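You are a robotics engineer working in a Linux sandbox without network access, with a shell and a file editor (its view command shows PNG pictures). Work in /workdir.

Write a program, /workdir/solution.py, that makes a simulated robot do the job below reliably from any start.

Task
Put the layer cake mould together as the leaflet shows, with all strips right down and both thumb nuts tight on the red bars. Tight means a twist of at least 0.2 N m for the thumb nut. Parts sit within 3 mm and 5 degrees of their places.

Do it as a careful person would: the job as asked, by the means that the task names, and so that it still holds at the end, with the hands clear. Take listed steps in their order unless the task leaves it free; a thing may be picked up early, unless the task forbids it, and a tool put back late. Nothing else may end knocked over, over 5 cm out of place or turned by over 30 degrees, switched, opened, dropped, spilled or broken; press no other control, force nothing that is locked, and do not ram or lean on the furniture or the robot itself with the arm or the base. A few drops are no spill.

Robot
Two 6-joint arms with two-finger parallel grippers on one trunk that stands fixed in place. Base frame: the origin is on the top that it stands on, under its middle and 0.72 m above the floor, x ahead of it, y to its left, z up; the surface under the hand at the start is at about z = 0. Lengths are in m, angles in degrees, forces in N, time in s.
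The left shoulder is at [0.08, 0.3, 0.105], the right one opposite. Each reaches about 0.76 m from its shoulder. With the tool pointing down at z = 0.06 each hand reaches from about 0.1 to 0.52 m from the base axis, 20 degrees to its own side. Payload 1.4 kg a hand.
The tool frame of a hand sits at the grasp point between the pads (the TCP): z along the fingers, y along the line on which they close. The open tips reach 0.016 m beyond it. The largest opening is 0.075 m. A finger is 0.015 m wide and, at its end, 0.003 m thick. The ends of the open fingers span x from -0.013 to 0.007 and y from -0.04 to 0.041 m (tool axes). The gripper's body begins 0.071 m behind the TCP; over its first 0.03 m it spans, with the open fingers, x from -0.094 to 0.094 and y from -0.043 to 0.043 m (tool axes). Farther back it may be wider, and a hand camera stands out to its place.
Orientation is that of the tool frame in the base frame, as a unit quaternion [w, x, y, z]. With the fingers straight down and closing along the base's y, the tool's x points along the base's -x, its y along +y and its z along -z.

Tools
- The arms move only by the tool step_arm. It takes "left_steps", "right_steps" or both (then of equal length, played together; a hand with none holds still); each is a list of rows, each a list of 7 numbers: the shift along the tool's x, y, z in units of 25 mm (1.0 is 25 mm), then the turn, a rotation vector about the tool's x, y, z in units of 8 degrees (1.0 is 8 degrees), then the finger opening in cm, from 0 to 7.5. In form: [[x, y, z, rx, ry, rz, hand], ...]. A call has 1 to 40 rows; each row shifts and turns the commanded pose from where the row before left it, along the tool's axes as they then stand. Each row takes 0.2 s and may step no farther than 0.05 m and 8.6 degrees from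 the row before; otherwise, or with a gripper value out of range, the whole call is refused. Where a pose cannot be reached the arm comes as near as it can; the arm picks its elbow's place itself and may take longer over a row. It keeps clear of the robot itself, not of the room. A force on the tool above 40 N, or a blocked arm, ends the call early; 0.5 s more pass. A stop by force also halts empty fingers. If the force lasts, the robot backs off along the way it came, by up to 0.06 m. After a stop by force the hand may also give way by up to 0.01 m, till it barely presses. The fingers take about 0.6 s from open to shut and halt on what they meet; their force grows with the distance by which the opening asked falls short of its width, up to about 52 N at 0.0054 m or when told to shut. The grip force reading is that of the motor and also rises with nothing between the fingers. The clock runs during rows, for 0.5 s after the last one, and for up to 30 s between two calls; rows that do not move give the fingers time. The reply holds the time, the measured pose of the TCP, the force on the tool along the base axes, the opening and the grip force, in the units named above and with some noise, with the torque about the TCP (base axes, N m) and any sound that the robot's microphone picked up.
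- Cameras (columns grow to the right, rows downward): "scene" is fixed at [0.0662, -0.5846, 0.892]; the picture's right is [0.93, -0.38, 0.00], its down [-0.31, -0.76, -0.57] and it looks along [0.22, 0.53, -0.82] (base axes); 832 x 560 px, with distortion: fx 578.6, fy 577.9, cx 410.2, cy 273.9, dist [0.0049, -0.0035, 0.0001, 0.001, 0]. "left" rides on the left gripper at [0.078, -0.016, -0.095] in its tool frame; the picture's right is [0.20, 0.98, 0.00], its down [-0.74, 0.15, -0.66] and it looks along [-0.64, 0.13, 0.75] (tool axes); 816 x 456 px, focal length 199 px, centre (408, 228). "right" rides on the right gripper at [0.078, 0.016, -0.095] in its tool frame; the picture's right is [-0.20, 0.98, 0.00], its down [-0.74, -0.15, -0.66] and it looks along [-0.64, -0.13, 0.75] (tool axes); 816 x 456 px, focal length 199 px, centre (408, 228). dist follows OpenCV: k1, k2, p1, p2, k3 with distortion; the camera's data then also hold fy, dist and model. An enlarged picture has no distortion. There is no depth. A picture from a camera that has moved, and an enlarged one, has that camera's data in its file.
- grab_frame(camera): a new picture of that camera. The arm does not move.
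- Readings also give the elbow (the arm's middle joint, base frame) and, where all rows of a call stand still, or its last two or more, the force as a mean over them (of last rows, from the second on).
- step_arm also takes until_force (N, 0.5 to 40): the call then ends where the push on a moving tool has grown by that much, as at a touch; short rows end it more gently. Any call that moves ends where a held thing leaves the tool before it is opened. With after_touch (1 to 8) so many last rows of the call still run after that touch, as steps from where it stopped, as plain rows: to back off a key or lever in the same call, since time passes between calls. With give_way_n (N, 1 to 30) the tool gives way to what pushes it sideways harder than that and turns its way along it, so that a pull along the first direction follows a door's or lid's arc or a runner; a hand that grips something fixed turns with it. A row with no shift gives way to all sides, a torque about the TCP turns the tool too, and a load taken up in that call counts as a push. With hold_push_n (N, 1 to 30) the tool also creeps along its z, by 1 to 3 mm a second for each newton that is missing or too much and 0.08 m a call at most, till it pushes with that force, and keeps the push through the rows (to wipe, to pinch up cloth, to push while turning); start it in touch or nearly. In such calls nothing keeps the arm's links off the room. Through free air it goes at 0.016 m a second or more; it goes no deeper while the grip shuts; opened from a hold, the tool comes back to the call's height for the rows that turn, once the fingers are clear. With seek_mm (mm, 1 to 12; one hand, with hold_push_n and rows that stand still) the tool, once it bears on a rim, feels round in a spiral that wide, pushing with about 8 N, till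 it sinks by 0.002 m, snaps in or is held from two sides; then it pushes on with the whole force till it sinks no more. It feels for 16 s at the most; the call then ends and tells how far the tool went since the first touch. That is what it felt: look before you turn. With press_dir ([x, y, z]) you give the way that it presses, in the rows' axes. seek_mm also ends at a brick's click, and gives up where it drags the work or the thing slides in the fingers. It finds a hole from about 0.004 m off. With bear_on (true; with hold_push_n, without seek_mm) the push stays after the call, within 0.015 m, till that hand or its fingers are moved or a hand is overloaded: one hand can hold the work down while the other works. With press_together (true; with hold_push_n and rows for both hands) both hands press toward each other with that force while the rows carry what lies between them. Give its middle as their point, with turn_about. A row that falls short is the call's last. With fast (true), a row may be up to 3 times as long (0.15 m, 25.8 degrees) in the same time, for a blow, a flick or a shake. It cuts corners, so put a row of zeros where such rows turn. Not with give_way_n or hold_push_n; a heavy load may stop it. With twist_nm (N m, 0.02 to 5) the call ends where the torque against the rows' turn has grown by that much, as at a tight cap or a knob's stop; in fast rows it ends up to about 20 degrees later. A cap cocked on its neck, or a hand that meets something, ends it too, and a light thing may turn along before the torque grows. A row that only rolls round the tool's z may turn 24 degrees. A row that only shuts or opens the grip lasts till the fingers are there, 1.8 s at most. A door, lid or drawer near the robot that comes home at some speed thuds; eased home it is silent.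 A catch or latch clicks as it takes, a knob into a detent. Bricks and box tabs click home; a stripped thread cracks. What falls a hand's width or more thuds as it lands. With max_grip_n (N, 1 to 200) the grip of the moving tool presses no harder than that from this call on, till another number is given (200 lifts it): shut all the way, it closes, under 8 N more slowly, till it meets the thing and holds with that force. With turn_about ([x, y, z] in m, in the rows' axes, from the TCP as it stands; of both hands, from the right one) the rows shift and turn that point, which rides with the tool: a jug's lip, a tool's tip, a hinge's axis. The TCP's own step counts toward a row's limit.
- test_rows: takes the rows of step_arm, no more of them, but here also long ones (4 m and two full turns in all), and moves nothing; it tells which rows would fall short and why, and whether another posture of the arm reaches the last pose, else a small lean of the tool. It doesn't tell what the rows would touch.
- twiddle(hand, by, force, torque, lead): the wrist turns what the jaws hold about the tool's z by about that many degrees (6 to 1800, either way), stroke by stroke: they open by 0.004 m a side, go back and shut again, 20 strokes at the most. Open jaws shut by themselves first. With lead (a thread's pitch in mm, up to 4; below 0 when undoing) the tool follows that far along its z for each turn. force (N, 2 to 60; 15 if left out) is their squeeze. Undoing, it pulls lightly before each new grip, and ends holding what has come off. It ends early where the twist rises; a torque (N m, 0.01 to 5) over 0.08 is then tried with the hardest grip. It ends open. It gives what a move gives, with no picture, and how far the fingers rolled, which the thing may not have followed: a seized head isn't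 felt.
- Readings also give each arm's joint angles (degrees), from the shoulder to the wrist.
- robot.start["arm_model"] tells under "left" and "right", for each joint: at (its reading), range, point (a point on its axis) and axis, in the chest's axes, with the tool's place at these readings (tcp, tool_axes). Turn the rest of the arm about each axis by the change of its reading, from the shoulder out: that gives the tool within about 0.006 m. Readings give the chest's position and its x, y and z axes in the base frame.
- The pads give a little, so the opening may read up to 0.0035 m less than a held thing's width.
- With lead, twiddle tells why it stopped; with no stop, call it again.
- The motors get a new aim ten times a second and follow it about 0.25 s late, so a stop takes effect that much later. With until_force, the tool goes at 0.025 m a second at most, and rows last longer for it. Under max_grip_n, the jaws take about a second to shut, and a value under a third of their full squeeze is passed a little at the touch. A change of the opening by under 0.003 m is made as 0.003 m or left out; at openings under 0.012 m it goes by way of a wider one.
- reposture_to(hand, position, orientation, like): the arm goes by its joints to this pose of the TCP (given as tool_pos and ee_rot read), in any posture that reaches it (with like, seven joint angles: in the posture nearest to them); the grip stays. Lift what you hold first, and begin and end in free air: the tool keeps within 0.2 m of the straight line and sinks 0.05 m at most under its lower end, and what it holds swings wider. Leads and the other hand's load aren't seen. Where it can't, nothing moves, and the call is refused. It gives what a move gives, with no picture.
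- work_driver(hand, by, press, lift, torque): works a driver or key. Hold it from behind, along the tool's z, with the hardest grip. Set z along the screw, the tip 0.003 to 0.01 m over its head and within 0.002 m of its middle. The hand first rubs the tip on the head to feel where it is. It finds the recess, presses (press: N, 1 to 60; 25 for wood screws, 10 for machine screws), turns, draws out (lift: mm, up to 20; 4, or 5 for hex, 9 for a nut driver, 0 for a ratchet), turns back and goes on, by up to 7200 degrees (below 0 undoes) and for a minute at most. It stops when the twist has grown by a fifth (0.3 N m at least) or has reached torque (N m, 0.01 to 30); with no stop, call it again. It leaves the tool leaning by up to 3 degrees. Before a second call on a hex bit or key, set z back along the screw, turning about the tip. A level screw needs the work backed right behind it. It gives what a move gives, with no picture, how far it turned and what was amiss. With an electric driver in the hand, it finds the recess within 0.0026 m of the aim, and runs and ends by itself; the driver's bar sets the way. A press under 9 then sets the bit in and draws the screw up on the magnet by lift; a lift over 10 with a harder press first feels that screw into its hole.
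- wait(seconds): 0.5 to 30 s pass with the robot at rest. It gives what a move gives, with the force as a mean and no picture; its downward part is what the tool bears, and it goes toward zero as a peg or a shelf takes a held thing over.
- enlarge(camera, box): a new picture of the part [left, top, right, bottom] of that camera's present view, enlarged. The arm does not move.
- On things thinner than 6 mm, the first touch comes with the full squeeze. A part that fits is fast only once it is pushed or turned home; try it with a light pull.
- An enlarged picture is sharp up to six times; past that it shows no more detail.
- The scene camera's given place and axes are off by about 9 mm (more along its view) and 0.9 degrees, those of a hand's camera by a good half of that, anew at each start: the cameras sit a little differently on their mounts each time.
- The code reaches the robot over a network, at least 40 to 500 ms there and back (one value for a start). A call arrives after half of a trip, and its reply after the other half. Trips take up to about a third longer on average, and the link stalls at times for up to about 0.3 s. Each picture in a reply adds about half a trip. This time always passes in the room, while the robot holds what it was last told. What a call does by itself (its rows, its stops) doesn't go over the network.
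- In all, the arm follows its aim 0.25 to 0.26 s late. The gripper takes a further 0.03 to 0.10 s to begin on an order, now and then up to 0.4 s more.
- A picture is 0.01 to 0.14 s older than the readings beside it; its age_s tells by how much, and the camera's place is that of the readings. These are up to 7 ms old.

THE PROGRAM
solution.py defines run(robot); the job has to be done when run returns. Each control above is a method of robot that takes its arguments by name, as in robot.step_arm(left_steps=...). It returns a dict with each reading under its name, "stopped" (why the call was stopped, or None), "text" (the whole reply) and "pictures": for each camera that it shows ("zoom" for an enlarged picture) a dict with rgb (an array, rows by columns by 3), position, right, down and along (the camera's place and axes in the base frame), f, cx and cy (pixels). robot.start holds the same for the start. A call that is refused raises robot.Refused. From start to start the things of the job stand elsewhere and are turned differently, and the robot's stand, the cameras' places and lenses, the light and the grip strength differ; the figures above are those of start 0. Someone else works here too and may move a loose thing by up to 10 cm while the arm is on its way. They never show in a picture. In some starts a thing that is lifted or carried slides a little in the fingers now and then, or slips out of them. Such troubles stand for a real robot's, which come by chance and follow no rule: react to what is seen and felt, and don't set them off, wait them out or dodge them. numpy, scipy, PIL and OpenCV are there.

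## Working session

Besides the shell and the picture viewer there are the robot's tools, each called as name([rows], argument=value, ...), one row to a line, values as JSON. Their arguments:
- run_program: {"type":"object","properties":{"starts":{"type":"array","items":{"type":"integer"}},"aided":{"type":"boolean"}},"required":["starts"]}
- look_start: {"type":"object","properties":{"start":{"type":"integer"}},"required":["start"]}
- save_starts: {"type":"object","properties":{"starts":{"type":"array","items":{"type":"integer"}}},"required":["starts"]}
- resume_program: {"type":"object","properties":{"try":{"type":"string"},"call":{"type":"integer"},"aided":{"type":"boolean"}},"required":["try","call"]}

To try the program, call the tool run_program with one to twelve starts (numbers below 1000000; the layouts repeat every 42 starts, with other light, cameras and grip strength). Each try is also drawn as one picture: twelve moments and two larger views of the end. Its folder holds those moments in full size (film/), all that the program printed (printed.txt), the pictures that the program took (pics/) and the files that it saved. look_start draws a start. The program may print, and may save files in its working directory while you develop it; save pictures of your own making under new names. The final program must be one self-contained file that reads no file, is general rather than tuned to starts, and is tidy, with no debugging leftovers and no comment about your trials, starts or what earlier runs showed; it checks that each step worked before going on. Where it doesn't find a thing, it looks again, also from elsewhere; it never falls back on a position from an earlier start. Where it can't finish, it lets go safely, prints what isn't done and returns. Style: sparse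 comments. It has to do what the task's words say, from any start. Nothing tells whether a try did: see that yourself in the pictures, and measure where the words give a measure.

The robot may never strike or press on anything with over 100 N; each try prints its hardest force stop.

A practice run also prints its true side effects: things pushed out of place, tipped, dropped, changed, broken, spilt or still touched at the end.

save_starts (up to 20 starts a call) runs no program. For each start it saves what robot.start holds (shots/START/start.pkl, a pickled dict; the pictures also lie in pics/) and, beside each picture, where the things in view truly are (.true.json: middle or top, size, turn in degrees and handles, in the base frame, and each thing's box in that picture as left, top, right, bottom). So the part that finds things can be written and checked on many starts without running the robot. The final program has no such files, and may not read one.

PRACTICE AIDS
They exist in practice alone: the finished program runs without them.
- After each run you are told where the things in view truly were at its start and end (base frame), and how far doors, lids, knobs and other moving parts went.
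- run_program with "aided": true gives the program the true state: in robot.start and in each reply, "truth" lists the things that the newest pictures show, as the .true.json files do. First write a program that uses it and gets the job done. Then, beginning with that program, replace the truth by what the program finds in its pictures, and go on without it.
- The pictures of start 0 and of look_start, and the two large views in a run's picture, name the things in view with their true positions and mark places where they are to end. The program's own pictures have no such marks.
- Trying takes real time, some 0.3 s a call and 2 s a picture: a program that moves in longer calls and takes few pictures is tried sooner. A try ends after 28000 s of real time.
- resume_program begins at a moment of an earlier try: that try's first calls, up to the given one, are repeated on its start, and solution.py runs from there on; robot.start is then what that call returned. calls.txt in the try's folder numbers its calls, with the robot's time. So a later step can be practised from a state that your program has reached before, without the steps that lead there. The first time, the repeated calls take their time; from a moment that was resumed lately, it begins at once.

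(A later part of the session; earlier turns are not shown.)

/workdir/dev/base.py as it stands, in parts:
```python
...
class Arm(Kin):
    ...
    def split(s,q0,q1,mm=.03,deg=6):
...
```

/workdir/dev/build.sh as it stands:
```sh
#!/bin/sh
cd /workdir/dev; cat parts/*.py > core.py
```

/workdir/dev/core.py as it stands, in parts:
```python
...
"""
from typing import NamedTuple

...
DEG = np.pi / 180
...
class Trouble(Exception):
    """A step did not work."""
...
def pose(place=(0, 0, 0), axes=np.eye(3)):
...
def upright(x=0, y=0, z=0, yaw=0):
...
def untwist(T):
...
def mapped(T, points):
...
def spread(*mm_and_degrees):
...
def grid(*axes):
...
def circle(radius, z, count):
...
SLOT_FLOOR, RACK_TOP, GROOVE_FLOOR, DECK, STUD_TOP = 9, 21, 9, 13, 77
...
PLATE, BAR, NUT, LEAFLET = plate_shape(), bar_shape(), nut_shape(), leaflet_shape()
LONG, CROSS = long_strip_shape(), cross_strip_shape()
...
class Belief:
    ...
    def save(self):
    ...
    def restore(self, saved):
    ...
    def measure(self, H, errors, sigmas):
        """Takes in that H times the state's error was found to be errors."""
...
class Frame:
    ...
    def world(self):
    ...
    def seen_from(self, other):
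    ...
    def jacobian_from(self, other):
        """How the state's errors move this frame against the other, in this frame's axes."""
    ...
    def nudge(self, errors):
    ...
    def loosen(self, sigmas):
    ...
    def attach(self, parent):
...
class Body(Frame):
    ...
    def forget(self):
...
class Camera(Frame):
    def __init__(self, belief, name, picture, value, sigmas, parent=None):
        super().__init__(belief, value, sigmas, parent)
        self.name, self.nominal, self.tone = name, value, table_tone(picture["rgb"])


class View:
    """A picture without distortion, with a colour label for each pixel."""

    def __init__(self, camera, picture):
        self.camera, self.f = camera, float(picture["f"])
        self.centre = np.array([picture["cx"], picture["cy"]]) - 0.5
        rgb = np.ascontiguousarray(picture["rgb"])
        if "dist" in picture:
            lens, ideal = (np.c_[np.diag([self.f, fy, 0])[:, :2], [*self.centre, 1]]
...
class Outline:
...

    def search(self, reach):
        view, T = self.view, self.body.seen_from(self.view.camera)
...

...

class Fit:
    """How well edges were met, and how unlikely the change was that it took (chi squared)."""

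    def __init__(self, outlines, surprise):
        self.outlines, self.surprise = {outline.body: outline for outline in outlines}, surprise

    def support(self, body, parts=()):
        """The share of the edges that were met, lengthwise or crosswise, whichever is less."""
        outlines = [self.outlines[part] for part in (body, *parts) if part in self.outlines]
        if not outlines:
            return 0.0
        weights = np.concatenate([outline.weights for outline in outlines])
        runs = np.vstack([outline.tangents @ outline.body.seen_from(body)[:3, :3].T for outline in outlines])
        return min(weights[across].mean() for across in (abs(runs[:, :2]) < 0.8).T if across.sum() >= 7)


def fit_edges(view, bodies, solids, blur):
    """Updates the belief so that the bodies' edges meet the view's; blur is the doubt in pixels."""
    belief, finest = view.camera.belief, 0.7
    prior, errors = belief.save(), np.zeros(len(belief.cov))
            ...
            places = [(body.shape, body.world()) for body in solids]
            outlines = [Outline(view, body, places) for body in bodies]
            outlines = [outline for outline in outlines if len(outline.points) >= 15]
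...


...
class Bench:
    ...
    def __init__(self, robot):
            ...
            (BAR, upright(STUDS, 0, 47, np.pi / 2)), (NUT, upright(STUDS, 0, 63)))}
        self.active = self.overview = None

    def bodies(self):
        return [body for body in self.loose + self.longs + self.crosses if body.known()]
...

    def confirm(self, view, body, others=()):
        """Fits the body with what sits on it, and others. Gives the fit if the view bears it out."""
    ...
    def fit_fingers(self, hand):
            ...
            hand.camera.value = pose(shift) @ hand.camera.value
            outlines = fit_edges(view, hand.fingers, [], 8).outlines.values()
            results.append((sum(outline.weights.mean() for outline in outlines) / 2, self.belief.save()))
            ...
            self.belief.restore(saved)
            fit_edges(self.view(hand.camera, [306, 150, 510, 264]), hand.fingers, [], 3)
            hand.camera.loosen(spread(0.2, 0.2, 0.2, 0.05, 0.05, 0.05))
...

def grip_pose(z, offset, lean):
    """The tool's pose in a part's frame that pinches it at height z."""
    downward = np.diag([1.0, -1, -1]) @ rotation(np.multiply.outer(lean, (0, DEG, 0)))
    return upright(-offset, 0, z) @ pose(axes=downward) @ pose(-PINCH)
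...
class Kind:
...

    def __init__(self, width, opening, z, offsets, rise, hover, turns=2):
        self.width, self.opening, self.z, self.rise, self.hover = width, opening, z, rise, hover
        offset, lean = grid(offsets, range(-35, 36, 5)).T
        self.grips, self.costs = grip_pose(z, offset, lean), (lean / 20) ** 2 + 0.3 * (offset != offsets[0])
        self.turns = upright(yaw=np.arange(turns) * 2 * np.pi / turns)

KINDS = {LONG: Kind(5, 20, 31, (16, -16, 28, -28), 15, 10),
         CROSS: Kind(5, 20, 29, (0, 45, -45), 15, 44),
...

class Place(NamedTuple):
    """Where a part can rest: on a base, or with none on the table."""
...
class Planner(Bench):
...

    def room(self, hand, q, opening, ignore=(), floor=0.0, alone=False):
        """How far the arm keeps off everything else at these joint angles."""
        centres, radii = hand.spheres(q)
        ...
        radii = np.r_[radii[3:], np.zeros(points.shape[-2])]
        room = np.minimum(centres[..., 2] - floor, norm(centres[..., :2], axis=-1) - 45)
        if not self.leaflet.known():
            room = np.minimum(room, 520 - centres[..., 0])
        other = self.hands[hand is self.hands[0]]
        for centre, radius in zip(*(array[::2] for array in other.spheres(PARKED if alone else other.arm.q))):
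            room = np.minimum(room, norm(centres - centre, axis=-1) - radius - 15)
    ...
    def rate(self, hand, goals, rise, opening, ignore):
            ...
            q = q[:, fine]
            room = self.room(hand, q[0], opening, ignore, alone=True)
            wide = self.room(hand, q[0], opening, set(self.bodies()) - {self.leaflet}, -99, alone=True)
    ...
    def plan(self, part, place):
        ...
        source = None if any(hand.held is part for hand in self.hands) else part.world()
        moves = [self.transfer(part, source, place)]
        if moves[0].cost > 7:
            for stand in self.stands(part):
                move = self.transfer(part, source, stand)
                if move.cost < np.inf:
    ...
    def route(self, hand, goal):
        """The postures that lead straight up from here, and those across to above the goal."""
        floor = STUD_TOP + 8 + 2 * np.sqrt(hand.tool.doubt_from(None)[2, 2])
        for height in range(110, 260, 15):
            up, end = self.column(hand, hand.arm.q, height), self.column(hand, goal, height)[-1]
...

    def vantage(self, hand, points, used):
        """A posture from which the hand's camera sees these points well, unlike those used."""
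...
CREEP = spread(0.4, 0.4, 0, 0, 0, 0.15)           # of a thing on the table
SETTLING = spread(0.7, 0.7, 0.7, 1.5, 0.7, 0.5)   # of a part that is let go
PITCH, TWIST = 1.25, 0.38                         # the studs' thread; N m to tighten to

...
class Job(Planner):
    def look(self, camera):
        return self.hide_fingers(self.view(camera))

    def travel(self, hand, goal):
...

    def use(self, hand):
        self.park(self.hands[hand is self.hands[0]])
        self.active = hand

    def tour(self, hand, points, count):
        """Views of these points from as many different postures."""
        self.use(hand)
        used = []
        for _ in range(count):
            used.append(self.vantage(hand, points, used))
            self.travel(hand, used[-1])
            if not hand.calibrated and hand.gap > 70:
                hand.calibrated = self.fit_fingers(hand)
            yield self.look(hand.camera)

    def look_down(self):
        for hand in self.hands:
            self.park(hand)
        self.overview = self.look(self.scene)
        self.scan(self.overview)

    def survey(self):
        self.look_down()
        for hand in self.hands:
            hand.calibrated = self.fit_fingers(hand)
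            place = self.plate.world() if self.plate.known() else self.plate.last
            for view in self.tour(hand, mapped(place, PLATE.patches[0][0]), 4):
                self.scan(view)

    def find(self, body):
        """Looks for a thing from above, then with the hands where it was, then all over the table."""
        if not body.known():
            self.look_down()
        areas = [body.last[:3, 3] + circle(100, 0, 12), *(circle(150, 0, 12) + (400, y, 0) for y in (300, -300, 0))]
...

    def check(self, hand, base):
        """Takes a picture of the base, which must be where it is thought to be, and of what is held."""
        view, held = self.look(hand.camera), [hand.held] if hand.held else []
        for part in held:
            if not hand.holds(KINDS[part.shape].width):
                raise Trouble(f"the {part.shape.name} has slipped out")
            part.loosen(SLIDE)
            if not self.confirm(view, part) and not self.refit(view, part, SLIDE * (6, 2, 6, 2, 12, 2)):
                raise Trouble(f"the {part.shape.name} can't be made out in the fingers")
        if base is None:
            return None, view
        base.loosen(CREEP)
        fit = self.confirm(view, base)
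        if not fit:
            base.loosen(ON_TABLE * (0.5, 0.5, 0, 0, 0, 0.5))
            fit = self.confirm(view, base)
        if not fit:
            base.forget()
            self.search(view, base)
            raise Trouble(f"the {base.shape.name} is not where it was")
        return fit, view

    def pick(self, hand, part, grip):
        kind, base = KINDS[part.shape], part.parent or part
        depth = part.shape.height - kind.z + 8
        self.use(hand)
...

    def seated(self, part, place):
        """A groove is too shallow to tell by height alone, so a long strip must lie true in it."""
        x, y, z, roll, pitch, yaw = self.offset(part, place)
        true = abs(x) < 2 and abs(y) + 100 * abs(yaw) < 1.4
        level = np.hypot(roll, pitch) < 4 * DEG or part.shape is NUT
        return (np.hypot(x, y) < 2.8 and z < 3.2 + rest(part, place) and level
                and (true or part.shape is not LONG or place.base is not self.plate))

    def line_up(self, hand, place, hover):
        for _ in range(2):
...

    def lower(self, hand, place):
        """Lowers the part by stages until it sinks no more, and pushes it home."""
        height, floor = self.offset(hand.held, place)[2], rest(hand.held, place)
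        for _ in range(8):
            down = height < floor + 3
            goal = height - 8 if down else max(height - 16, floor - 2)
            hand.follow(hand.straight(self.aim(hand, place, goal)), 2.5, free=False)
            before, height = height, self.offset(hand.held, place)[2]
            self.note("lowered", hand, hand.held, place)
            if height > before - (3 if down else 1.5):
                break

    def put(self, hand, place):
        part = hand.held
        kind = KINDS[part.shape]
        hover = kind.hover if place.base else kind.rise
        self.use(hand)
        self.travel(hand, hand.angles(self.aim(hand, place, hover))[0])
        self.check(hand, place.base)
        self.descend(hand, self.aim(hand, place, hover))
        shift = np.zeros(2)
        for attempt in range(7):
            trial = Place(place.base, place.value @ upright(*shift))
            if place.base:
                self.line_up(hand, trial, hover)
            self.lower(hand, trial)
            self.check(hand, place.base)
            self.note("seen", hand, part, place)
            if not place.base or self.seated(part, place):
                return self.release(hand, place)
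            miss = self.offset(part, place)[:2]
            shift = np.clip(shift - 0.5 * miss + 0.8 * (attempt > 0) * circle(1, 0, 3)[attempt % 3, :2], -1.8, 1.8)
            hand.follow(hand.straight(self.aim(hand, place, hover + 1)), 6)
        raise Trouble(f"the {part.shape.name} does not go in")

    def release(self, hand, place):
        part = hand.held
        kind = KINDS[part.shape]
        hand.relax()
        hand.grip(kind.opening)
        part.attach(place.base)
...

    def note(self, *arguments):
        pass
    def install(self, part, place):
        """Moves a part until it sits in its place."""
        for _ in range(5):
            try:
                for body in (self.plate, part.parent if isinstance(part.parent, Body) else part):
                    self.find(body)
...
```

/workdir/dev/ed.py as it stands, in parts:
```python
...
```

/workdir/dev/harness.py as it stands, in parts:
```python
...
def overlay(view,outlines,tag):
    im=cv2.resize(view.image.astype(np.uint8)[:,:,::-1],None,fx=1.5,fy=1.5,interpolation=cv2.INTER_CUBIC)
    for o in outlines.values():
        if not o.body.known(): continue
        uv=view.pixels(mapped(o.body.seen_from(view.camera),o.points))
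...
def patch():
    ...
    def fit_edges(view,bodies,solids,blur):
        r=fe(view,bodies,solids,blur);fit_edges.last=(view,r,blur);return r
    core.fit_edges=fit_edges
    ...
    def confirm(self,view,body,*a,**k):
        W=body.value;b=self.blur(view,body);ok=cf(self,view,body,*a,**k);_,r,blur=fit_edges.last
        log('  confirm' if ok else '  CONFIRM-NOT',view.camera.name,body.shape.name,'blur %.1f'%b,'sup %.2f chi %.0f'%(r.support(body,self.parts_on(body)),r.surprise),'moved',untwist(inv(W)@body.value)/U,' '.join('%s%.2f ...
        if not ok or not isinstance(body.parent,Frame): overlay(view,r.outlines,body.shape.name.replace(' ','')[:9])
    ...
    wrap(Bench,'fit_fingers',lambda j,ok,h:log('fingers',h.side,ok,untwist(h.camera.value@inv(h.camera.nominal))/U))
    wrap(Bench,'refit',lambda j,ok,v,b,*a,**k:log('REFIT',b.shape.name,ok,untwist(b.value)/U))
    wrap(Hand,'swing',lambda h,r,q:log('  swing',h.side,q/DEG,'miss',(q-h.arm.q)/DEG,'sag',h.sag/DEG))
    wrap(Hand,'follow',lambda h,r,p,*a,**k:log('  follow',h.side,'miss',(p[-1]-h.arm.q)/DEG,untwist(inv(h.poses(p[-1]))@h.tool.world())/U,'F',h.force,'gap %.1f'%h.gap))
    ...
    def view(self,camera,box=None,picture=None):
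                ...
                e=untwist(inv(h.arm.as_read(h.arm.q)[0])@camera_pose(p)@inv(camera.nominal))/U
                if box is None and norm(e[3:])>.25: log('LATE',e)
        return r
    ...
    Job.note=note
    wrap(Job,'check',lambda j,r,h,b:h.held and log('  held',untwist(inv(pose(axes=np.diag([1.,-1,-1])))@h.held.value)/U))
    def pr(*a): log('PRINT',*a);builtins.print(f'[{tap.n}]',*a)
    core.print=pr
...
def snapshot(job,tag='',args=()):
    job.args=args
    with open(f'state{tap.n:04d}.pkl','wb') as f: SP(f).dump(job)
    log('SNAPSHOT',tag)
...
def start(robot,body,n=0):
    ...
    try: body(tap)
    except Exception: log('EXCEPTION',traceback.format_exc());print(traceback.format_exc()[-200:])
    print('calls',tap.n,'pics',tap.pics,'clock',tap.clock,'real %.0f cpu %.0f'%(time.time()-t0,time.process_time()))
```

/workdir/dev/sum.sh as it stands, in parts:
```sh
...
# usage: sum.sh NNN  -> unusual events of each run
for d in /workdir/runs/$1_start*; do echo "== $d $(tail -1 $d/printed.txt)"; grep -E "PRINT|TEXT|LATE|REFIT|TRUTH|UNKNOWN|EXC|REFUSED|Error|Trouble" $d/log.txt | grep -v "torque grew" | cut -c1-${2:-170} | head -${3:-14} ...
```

View /tmp/m.jpg

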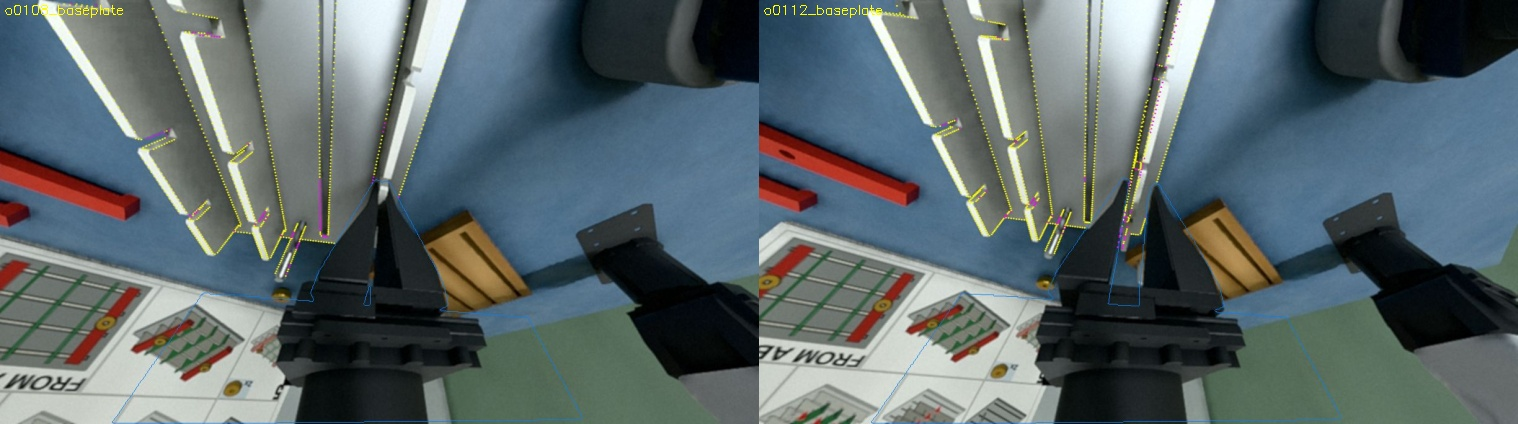

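```bash
cd /workdir/dev; cp -r parts parts_v1; cat > /tmp/e.py <<'EOF'
from ed import *
# several views in one fit
between('d','class Fit:','def fit_edges(','''class Fit:
    """How well edges were met, and how unlikely the change was that it took (chi squared)."""

    def __init__(self, outlines, surprise):
        self.outlines, self.surprise = outlines, surprise

    def support(self, body, parts=()):
        """The share of the edges that were met, lengthwise or crosswise, whichever is less."""
        views = {}
        for outline in self.outlines:
            if outline.body in (body, *parts):
                runs = outline.tangents @ outline.body.seen_from(body)[:3, :3].T
                views.setdefault(outline.view, []).append(np.c_[outline.weights, abs(runs[:, :2]) < 0.8])
        shares = [min(rows[across > 0, 0].mean() for across in rows.T[1:] if across.sum() >= 7)
                  for rows in map(np.vstack, views.values())]
        return np.mean(shares or 0.0)


''')
sub('d','''def fit_edges(view, bodies, solids, blur):
    """Updates the belief so that the bodies' edges meet the view's; blur is the doubt in pixels."""
    belief, finest = view.camera.belief, 0.7''','''def fit_edges(views, bodies, solids, blur):
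    """Updates the belief so that the bodies' edges meet the views'; blur is the doubt in pixels."""
    belief, finest = bodies[0].belief, 0.7''')
sub('d','[Outline(view, body, places) for body in bodies]','[Outline(view, body, places) for view in views for body in bodies]')
sub('d','''        self.name, self.nominal, self.tone = name, value, table_tone(picture["rgb"])
''','''        self.name, self.nominal, self.tone = name, value, table_tone(picture["rgb"])
        self.f, self.size = picture["f"], np.array(picture["rgb"].shape[1::-1])

    def box_around(self, points):
        """The part of the picture to enlarge so that it shows these points of the world."""
        local = mapped(inv(self.world()), points)
        pixels = np.clip(local[:, :2] / np.maximum(local[:, 2:], 1) * self.f + self.size / 2, 0, self.size)
        half = np.clip(0.55 * (np.ptp(pixels, axis=0) / self.size).max(), 1 / 8, 1 / 2.5) * self.size
        middle = np.clip((pixels.min(0) + pixels.max(0)) / 2, half, self.size - half)
        return np.rint([*(middle - half), *(middle + half)]).astype(int).tolist()
''')
between('f','    def confirm(self','    def search(self','''    def confirm(self, view, body):
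        """Fits the body with what sits on it. Gives the fit if the view bears it out."""
        saved, parts = self.belief.save(), self.parts_on(body)
        if body.parent is None and self.blur(view, body) > 5:
            self.align(view, body)
        fit = fit_edges([view], [body, *parts], self.bodies(), np.clip(1.5 * self.blur(view, body), 2.5, 4))
        if fit.support(body, parts) > 0.5 + max(0, fit.surprise - 40) / 500:
            return fit
        self.belief.restore(saved)
        return None

    def track(self, views, part, usual, rare):
        """Fits a part that has shifted by the usual sigmas or, from several guesses, by the rare."""
        part.loosen(usual)
        saved = self.belief.save()
        fit = fit_edges(views, [part], self.bodies(), 3)
        best = fit.support(part) + 0.04, self.belief.save()
        if best[0] < 0.68 or fit.surprise > 8:
            self.belief.restore(saved)
            part.loosen(rare)
            saved = self.belief.save()
            for guess in self.rng.normal(size=(25, 6)) * rare * np.linspace(0, 1.5, 25)[:, None] ** 0.5:
                self.belief.restore(saved)
                part.nudge(guess)
                support = fit_edges(views, [part], self.bodies(), 4).support(part)
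                if support > best[0]:
                    best = support, self.belief.save()
        self.belief.restore(best[1] if best[0] > 0.5 else saved)
        return best[0] > 0.5

''')
sub('f','''outlines = fit_edges(view, hand.fingers, [], 8).outlines.values()''','''outlines = fit_edges([view], hand.fingers, [], 8).outlines''')
sub('f','''fit_edges(self.view(hand.camera, [306, 150, 510, 264]), hand''','''fit_edges([self.view(hand.camera, [306, 150, 510, 264])], hand''')
sub('f','''    def bodies(self):''','''    def other(self, hand):
        return self.hands[hand is self.hands[0]]

    def bodies(self):''')
sub('f','self.active = self.overview = None','self.active = self.watcher = self.overview = None')

# planner
sub('g','''ignore=(), floor=0.0, alone=False):
        """How far the arm keeps off everything else at these joint angles."""''','''ignore=(), floor=0.0, beside=None):
        """How far the arm keeps off everything else, with the other arm as it is or at beside."""''')
sub('g','norm(centres[..., :2], axis=-1) - 45)','norm(centres[..., :2], axis=-1) - 40)')
sub('g','''        other = self.hands[hand is self.hands[0]]
        for centre, radius in zip(*(array[::2] for array in other.spheres(PARKED if alone else other.arm.q))):''','''        other = self.other(hand)
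        for centre, radius in zip(*(array[::2] for array in other.spheres(other.arm.q if beside is None else beside))):''')
sub('g','alone=True','beside=PARKED',0)
sub('g','(lean / 20) ** 2 + 0.3 * (offset != offsets[0])','(lean / 20) ** 2 + (offset / 40) ** 2 + 0.2 * (offset < 0)')
between('g','        for height in range(110, 260, 15):','    def vantage(','''        for least, height in grid((10, 4), range(110, 260, 15)):
            up, end = self.column(hand, hand.arm.q, height), self.column(hand, goal, height)[-1]
            for retreat in (0, 12, 24, 36):
                middle = (up[-1] + end) / 2 + np.array([0, -1, 1, 0, 0, 0]) * retreat * DEG
                across = np.vstack([np.linspace(up[-1], middle, 12), np.linspace(middle, end, 12)])
                if self.room(hand, across, hand.opening, floor=floor - least).min() > least:
                    return up, [middle, end][not retreat:]
        raise Trouble(f"the {hand.side} arm has no free way")

''')
sub('g','floor = STUD_TOP + 8 + 2','floor = STUD_TOP + 18 + 2')
between('g','    def vantage(',None,'''    def sight(self, hand, points, beside):
        """For each lookout, the share of the points that the camera sees, and where the camera is."""
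        cameras = hand.poses(LOOKOUTS) @ hand.camera.value
        local = mapped(inv(cameras), points)
        u, v = np.moveaxis(local[..., :2] / np.maximum(local[..., 2:], 1), -1, 0)
        seen = (abs(u) < 1.8) & (abs(v) < 1) & ((v < -0.25) | (abs(u) > v + 0.8))
        eyes = cameras[:, None, :3, 3]
        rays = points - eyes
        for centre, radius in zip(*self.other(hand).spheres(beside)):
            shares = np.clip(((centre - eyes) * rays).sum(-1) / (rays * rays).sum(-1), 0, 1)
            seen &= norm(eyes + shares[..., None] * rays - centre, axis=-1) > radius
        return seen.mean(1), eyes[:, 0]

    def lookout(self, hand, worth, beside):
        """The lookout of the greatest worth that has room and can be got to."""
        q = LOOKOUTS[np.argsort(-worth)[:400]]
        for posture in (beside, self.other(hand).arm.q):
            q = q[self.room(hand, q, hand.opening, floor=STUD_TOP, beside=posture) > 40]
        for posture in q[:6]:
            with suppress(Trouble):
                self.route(hand, posture)
                return posture
        raise Trouble(f"the {hand.side} arm has no room to look from")
''')
sub('g','''

def grip_pose(''','''LOOKOUTS = grid(range(-60, 91, 15), (-25, -5, 15, 30), range(52, 113, 15), (78, 55), 90, range(-120, 121, 30)) * DEG
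LOOKOUTS = LOOKOUTS[abs(LOOKOUTS[:, 1:4].sum(1) - 155 * DEG) < 26 * DEG]


def grip_pose(''')
sub('a','from typing import NamedTuple','from contextlib import suppress\nfrom typing import NamedTuple')
sub('g','''        moves = [self.transfer(part, source, place)]
''','''        moves = [self.transfer(part, source, place)]
        if source is None and mapped(inv(part.value), PINCH[None])[0, 2] > part.shape.height - 6:
            moves[0] = moves[0]._replace(cost=moves[0].cost + 8)   # held by its very edge
''')

# job
sub('h','''SETTLING = spread(0.7, 0.7, 0.7, 1.5, 0.7, 0.5)   # of a part that is let go
''','''SLIP = spread(5, 0.1, 5, 0.3, 9, 0.1)             # the same, when it slides in earnest
SETTLING = spread(1, 1, 1, 1.5, 0.7, 0.5)         # of a part that is let go
''')
sub('h','''    def look(self, camera):
        return self.hide_fingers(self.view(camera))
''','''    def look(self, camera, box=None):
        return self.hide_fingers(self.view(camera, box))
''')
between('h','    def use(self','    def look_down(','''    def use(self, hand):
        self.active, self.watcher = hand, None
        self.park(self.other(hand))

    def tour(self, hand, points, count):
        """Views of these points from as many different postures."""
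        self.use(hand)
        used = []
        for _ in range(count):
            seen, eyes = self.sight(hand, points, PARKED)
            worth = seen - norm(eyes - points.mean(0), axis=1) / 1500
            for posture in used:
                worth -= 0.4 * np.exp(-(norm(LOOKOUTS - posture, axis=1) / (50 * DEG)) ** 2)
            used.append(self.lookout(hand, worth, PARKED))
            self.travel(hand, used[-1])
            if not hand.calibrated and hand.gap > 70:
                hand.calibrated = self.fit_fingers(hand)
            yield self.look(hand.camera)

    def watch(self, hand, goal, base):
        """Sends the other hand to look on from the side, for one camera tells depth badly."""
        other, tool = self.other(hand), hand.poses(goal)
        part = mapped(tool @ hand.held.value, hand.held.shape.points[::10])
        seen, eyes = self.sight(other, part, goal)
        ground = self.sight(other, mapped(base.world(), base.shape.patches[0][0][::3]), goal)[0]
        rays = part.mean(0) - eyes
        distances = norm(rays, axis=1)
        worth = seen * (1 + 0.7 * abs(rays @ tool[:3, 1]) / distances) + ground - distances / 700
        with suppress(Trouble):
            self.travel(other, self.lookout(other, worth, goal))
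            self.watcher = other if self.confirm(self.look(other.camera), base) else None

''')
between('h','    def check(self','    def pick(self','''    def check(self, hand, base):
        """Looks at the base, which must be where it is thought to be, and at what is held."""
        views, fit, part = [self.look(hand.camera)], None, hand.held
        if part and not hand.holds(KINDS[part.shape].width):
            raise Trouble(f"the {part.shape.name} has slipped out")
        if base:
            base.loosen(CREEP)
            fit = self.confirm(views[0], base)
            if not fit:
                base.loosen(ON_TABLE * (0.5, 0.5, 0, 0, 0, 0.5))
                hand.arm.loosen(np.full(12, 0.3 * DEG))
                fit = self.confirm(views[0], base)
            if not fit:
                base.forget()
                self.search(views[0], base)
                raise Trouble(f"the {base.shape.name} is not where it was")
        if self.watcher:
            points = np.vstack([mapped(body.world(), body.shape.points) for body in (base, part) if body])
            view = self.look(self.watcher.camera, self.watcher.camera.box_around(points))
            views += [view] if self.confirm(view, base) else []
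        if part and not self.track(views, part, SLIDE, SLIP):
            raise Trouble(f"the {part.shape.name} can't be made out in the fingers")
        return fit, views

''')
between('h','    def seated(self','    def line_up(','''    def seated(self, part, place):
        """A groove is too shallow to tell by height alone, so a long strip must lie true in it."""
        x, y, z, roll, pitch, yaw = self.offset(part, place)
        if part.shape is LONG and place.base is self.plate and (abs(x) > 2 or abs(y) + 100 * abs(yaw) > 1.5):
            return False
        return np.hypot(x, y) < 6 and z < rest(part, place) + 3 and np.hypot(roll, pitch) < 5 * DEG

''')
between('h','    def lower(self','    def note(','''    def lower(self, hand, place):
        """Lowers the part by stages until it sinks no more or is pushed aside, and pushes it home."""
        height, floor = self.offset(hand.held, place)[2], rest(hand.held, place)
        for _ in range(8):
            down = height < floor + 3
            goal = height - 8 if down else max(height - 14, floor - 2)
            hand.follow(hand.straight(self.aim(hand, place, goal)), 2.5, free=False)
            before, (x, y, height) = height, self.offset(hand.held, place)[:3]
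            self.note("lowered", hand, hand.held, place)
            if height > before - (3 if down else 1.5) or np.hypot(x, y) > 3:
                break

    def put(self, hand, place):
        part, grip = hand.held, hand.held.value
        kind = KINDS[part.shape]
        hover = kind.hover if place.base else kind.rise
        self.use(hand)
        goal = hand.angles(self.aim(hand, place, hover))[0]
        self.travel(hand, goal)
        if place.base:
            self.watch(hand, goal, place.base)
        self.check(hand, place.base)
        shift = np.zeros(2)
        for attempt in range(6):
            slide = untwist(inv(grip) @ part.value)
            if norm(slide[:3]) > 4 or norm(slide[3:]) > 5 * DEG:
                raise Trouble(f"the {part.shape.name} has slid in the fingers")
            trial = Place(place.base, place.value @ upright(*shift))
            if attempt == 0:
                self.descend(hand, self.aim(hand, place, hover))
            if place.base:
                self.line_up(hand, trial, hover)
            self.lower(hand, trial)
            self.check(hand, place.base)
            self.note("seen", hand, part, place)
            if not place.base or self.seated(part, place):
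                return self.release(hand, place)
            miss = self.offset(part, place)[:2]
            shift = np.clip(shift - 0.5 * miss + 0.8 * (attempt > 0) * circle(1, 0, 3)[attempt % 3, :2], -1.8, 1.8)
            hand.follow(hand.straight(self.aim(hand, place, hover + 1)), 6)
        raise Trouble(f"the {part.shape.name} does not go in")

    def release(self, hand, place):
        part = hand.held
        kind = KINDS[part.shape]
        hand.relax()
        hand.grip(kind.opening)
        part.attach(place.base)
        hand.held = None
        part.loosen(SETTLING)
        resting = self.offset(part, place) - (0, 0, rest(part, place), 0, 0, 0)
        axes = (inv(part.world()) @ place.world())[:3, :3]
        self.belief.measure(np.kron(np.eye(2), axes.T) @ part.jacobian_from(place.base), -resting,
                            kind.play if place.base else ON_TABLE)
        hand.follow(hand.straight(raised(hand.tool.world(), part.shape.height - kind.z + 8)[0]), 6)
        if not place.base:
            self.check(hand, part)
        elif not self.track(self.check(hand, place.base)[1], part, 0 * SETTLING, 3 * SETTLING):
            raise Trouble(f"the {part.shape.name} did not stay")
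        self.note("released", hand, part, place)

''')
sub('g','''    def __init__(self, width, opening, z, offsets, rise, hover, turns=2):
        self.width, self.opening, self.z, self.rise, self.hover = width, opening, z, rise, hover
''','''    def __init__(self, width, opening, z, offsets, rise, hover, play, turns=2):
        self.width, self.opening, self.z = width, opening, z
        self.rise, self.hover, self.play = rise, hover, play
''')
between('g','KINDS = {','class Place(','''KINDS = {LONG: Kind(5, 20, 31, (16, -16, 28, -28), 15, 10, IN_SLOT),
         CROSS: Kind(5, 20, 29, (0, 45, -45), 15, 44, IN_SLOT),
         BAR: Kind(22, 38, 7, (10, 0, -10), 10, 27, spread(0.4, 0.4, 0.15, 0.3, 0.1, 1.5)),
         NUT: Kind(30, 44, 7, (0,), 10, 17, spread(0.2, 0.2, 0.5, 0.3, 0.3, 90), 24)}


''')
sub('h','''        for _ in range(5):
            try:
                for body in (self.plate''','''        for _ in range(7):
            try:
                for body in (self.plate''')
EOF
PYTHONPATH=/workdir/dev python /tmp/e.py; ./build.sh
python - <<'EOF'
s=open('/workdir/dev/harness.py').read()
s=s.replace("for o in outlines.values():\n        if not o.body.known(): continue","for o in outlines:\n        if not o.body.known() or o.view is not view: continue")
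s=s.replace("for o in r.outlines.values()))","for o in r.outlines))")
s=s.replace("""    wrap(Bench,'refit',lambda j,ok,v,b,*a,**k:log('REFIT',b.shape.name,ok,untwist(b.value)/U))
""","""    tr=Bench.track
    def track(self,views,part,*a):
        W=part.value;n0=fit_edges.n;ok=tr(self,views,part,*a);wide=fit_edges.n-n0>1
        sv=self.belief.save();r=fe(views,[part],self.bodies(),0.8)
        log(('  TRACK-WIDE' if wide else '  track')+('' if ok else ' NOT'),part.shape.name,'moved',untwist(inv(W)@part.value)/U,' '.join('%.2f/%d'%(Fit([o],0).support(part),len(o.points)) for o in r.outlines))
        for i,v in enumerate(views): overlay(v,r.outlines,'track%d'%i)
        self.belief.restore(sv);return ok
    Bench.track=track
""")
s=s.replace("r=fe(view,bodies,solids,blur);fit_edges.last=(view,r,blur);return r","r=fe(view,bodies,solids,blur);fit_edges.last=(view,r,blur);fit_edges.n+=1;return r\n    fit_edges.n=0")
s=s.replace("if box is None and norm(e[3:])>.25","if box is None and norm(e[3:])>.5")
s=s.replace("print(traceback.format_exc()[-200:])","print(traceback.format_exc().split('\\n')[-2][:100])")
s=s.replace("def pr(*a): log('PRINT',*a);builtins.print(f'[{tap.n}]',*a)","def pr(*a): log('PRINT',*a)")
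s=s.replace("wrap(Job,'check',lambda j,r,h,b:h.held and log('  held',untwist(inv(pose(axes=np.diag([1.,-1,-1])))@h.held.value)/U))","wrap(Job,'watch',lambda j,r,*a:j.watcher or log('NO WATCHER'))")
s=s.replace("    job.args=args\n","    job.snap=args\n")
open('/workdir/dev/harness.py','w').write(s)
EOF
sed -i 's/PRINT|TEXT|LATE|REFIT/PRINT|TEXT|LATE|WIDE|WATCHER/' sum.sh
cat /workdir/tmp/p2.py; python -c "
import core; print(core.LOOKOUTS.shape)"
```

```text
from d1 import *
import sys
def world(i,rng=None):
    r=R();r.start=pickle.load(open(f'/workdir/shots/{i}/start.pkl','rb'));B=Planner(r);tr=truth(i)
    for sh in (PLATE,LONG_RACK,CROSS_RACK,BAR,NUT,LEAFLET):
        for b,t in zip([b for b in B.loose if b.shape is sh],[t for t in tr if t['name']==NAMES[sh]]):
            b.value=upright(t['centre'][0]*1e3,t['centre'][1]*1e3,0,t['yaw']*DEG)
            if sh is LEAFLET: b.value=upright(t['centre'][0]*1e3,t['centre'][1]*1e3,0,((t['yaw']+180)%180-90)*DEG)@upright(-96.5)
    if not B.leaflet.known(): B.leaflet.value=upright(600,B.plate.value[1,3])
    B.overview=B.view(B.scene,picture=r.start['pictures']['scene'])
    for h in B.hands:
        h.arm.q=PARKED.copy()
        if rng: h.arm.value=np.r_[rng.normal(size=6)*[2,1.2,1.5,3,.5,3],np.zeros(6)]*DEG
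    return B
def lean(G): return np.arcsin(np.hypot(*G[:2,2]))/DEG
if __name__=='__main__':
  for i in eval(sys.argv[1]):
    B=world(i);s=f'{i:2d} ';t0=time.time()
    for parts in (B.longs,B.crosses,B.bars,B.nuts):
        parts=[p for p in parts if p.known()];places=list(B.places[parts[0].shape]) if parts else [];s+='||'
        while parts:
            costs=np.array([[B.transfer(p,p.world(),pl).cost for pl in places] for p in parts])
            rows,cols=linear_sum_assignment(np.minimum(costs,20));h=costs[rows,cols].argmax()
            part,place=parts.pop(rows[h]),places.pop(cols[h])
            for k in range(3):
                try: m=B.plan(part,place)
                except Trouble: s+=' ***';part.parent,part.value=place;break
                s+=' %.1f%s%.0f'%(m.cost,m.hand.side[0],lean(m.grip));part.parent,part.value=m.place
                if m.place.base is place.base and norm(m.place.value[:3,3]-place.value[:3,3])<1: break
                s+='>'
            if part.shape is NUT:
                try: h,G=B.stroke(part,place);s+='(%s %d %.0f)'%(h.side[0],len(G),lean(G[0]))
                except Trouble: s+='(***)'
    print(s,'%.0f'%(time.time()-t0),flush=True)
(2079, 6)
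```

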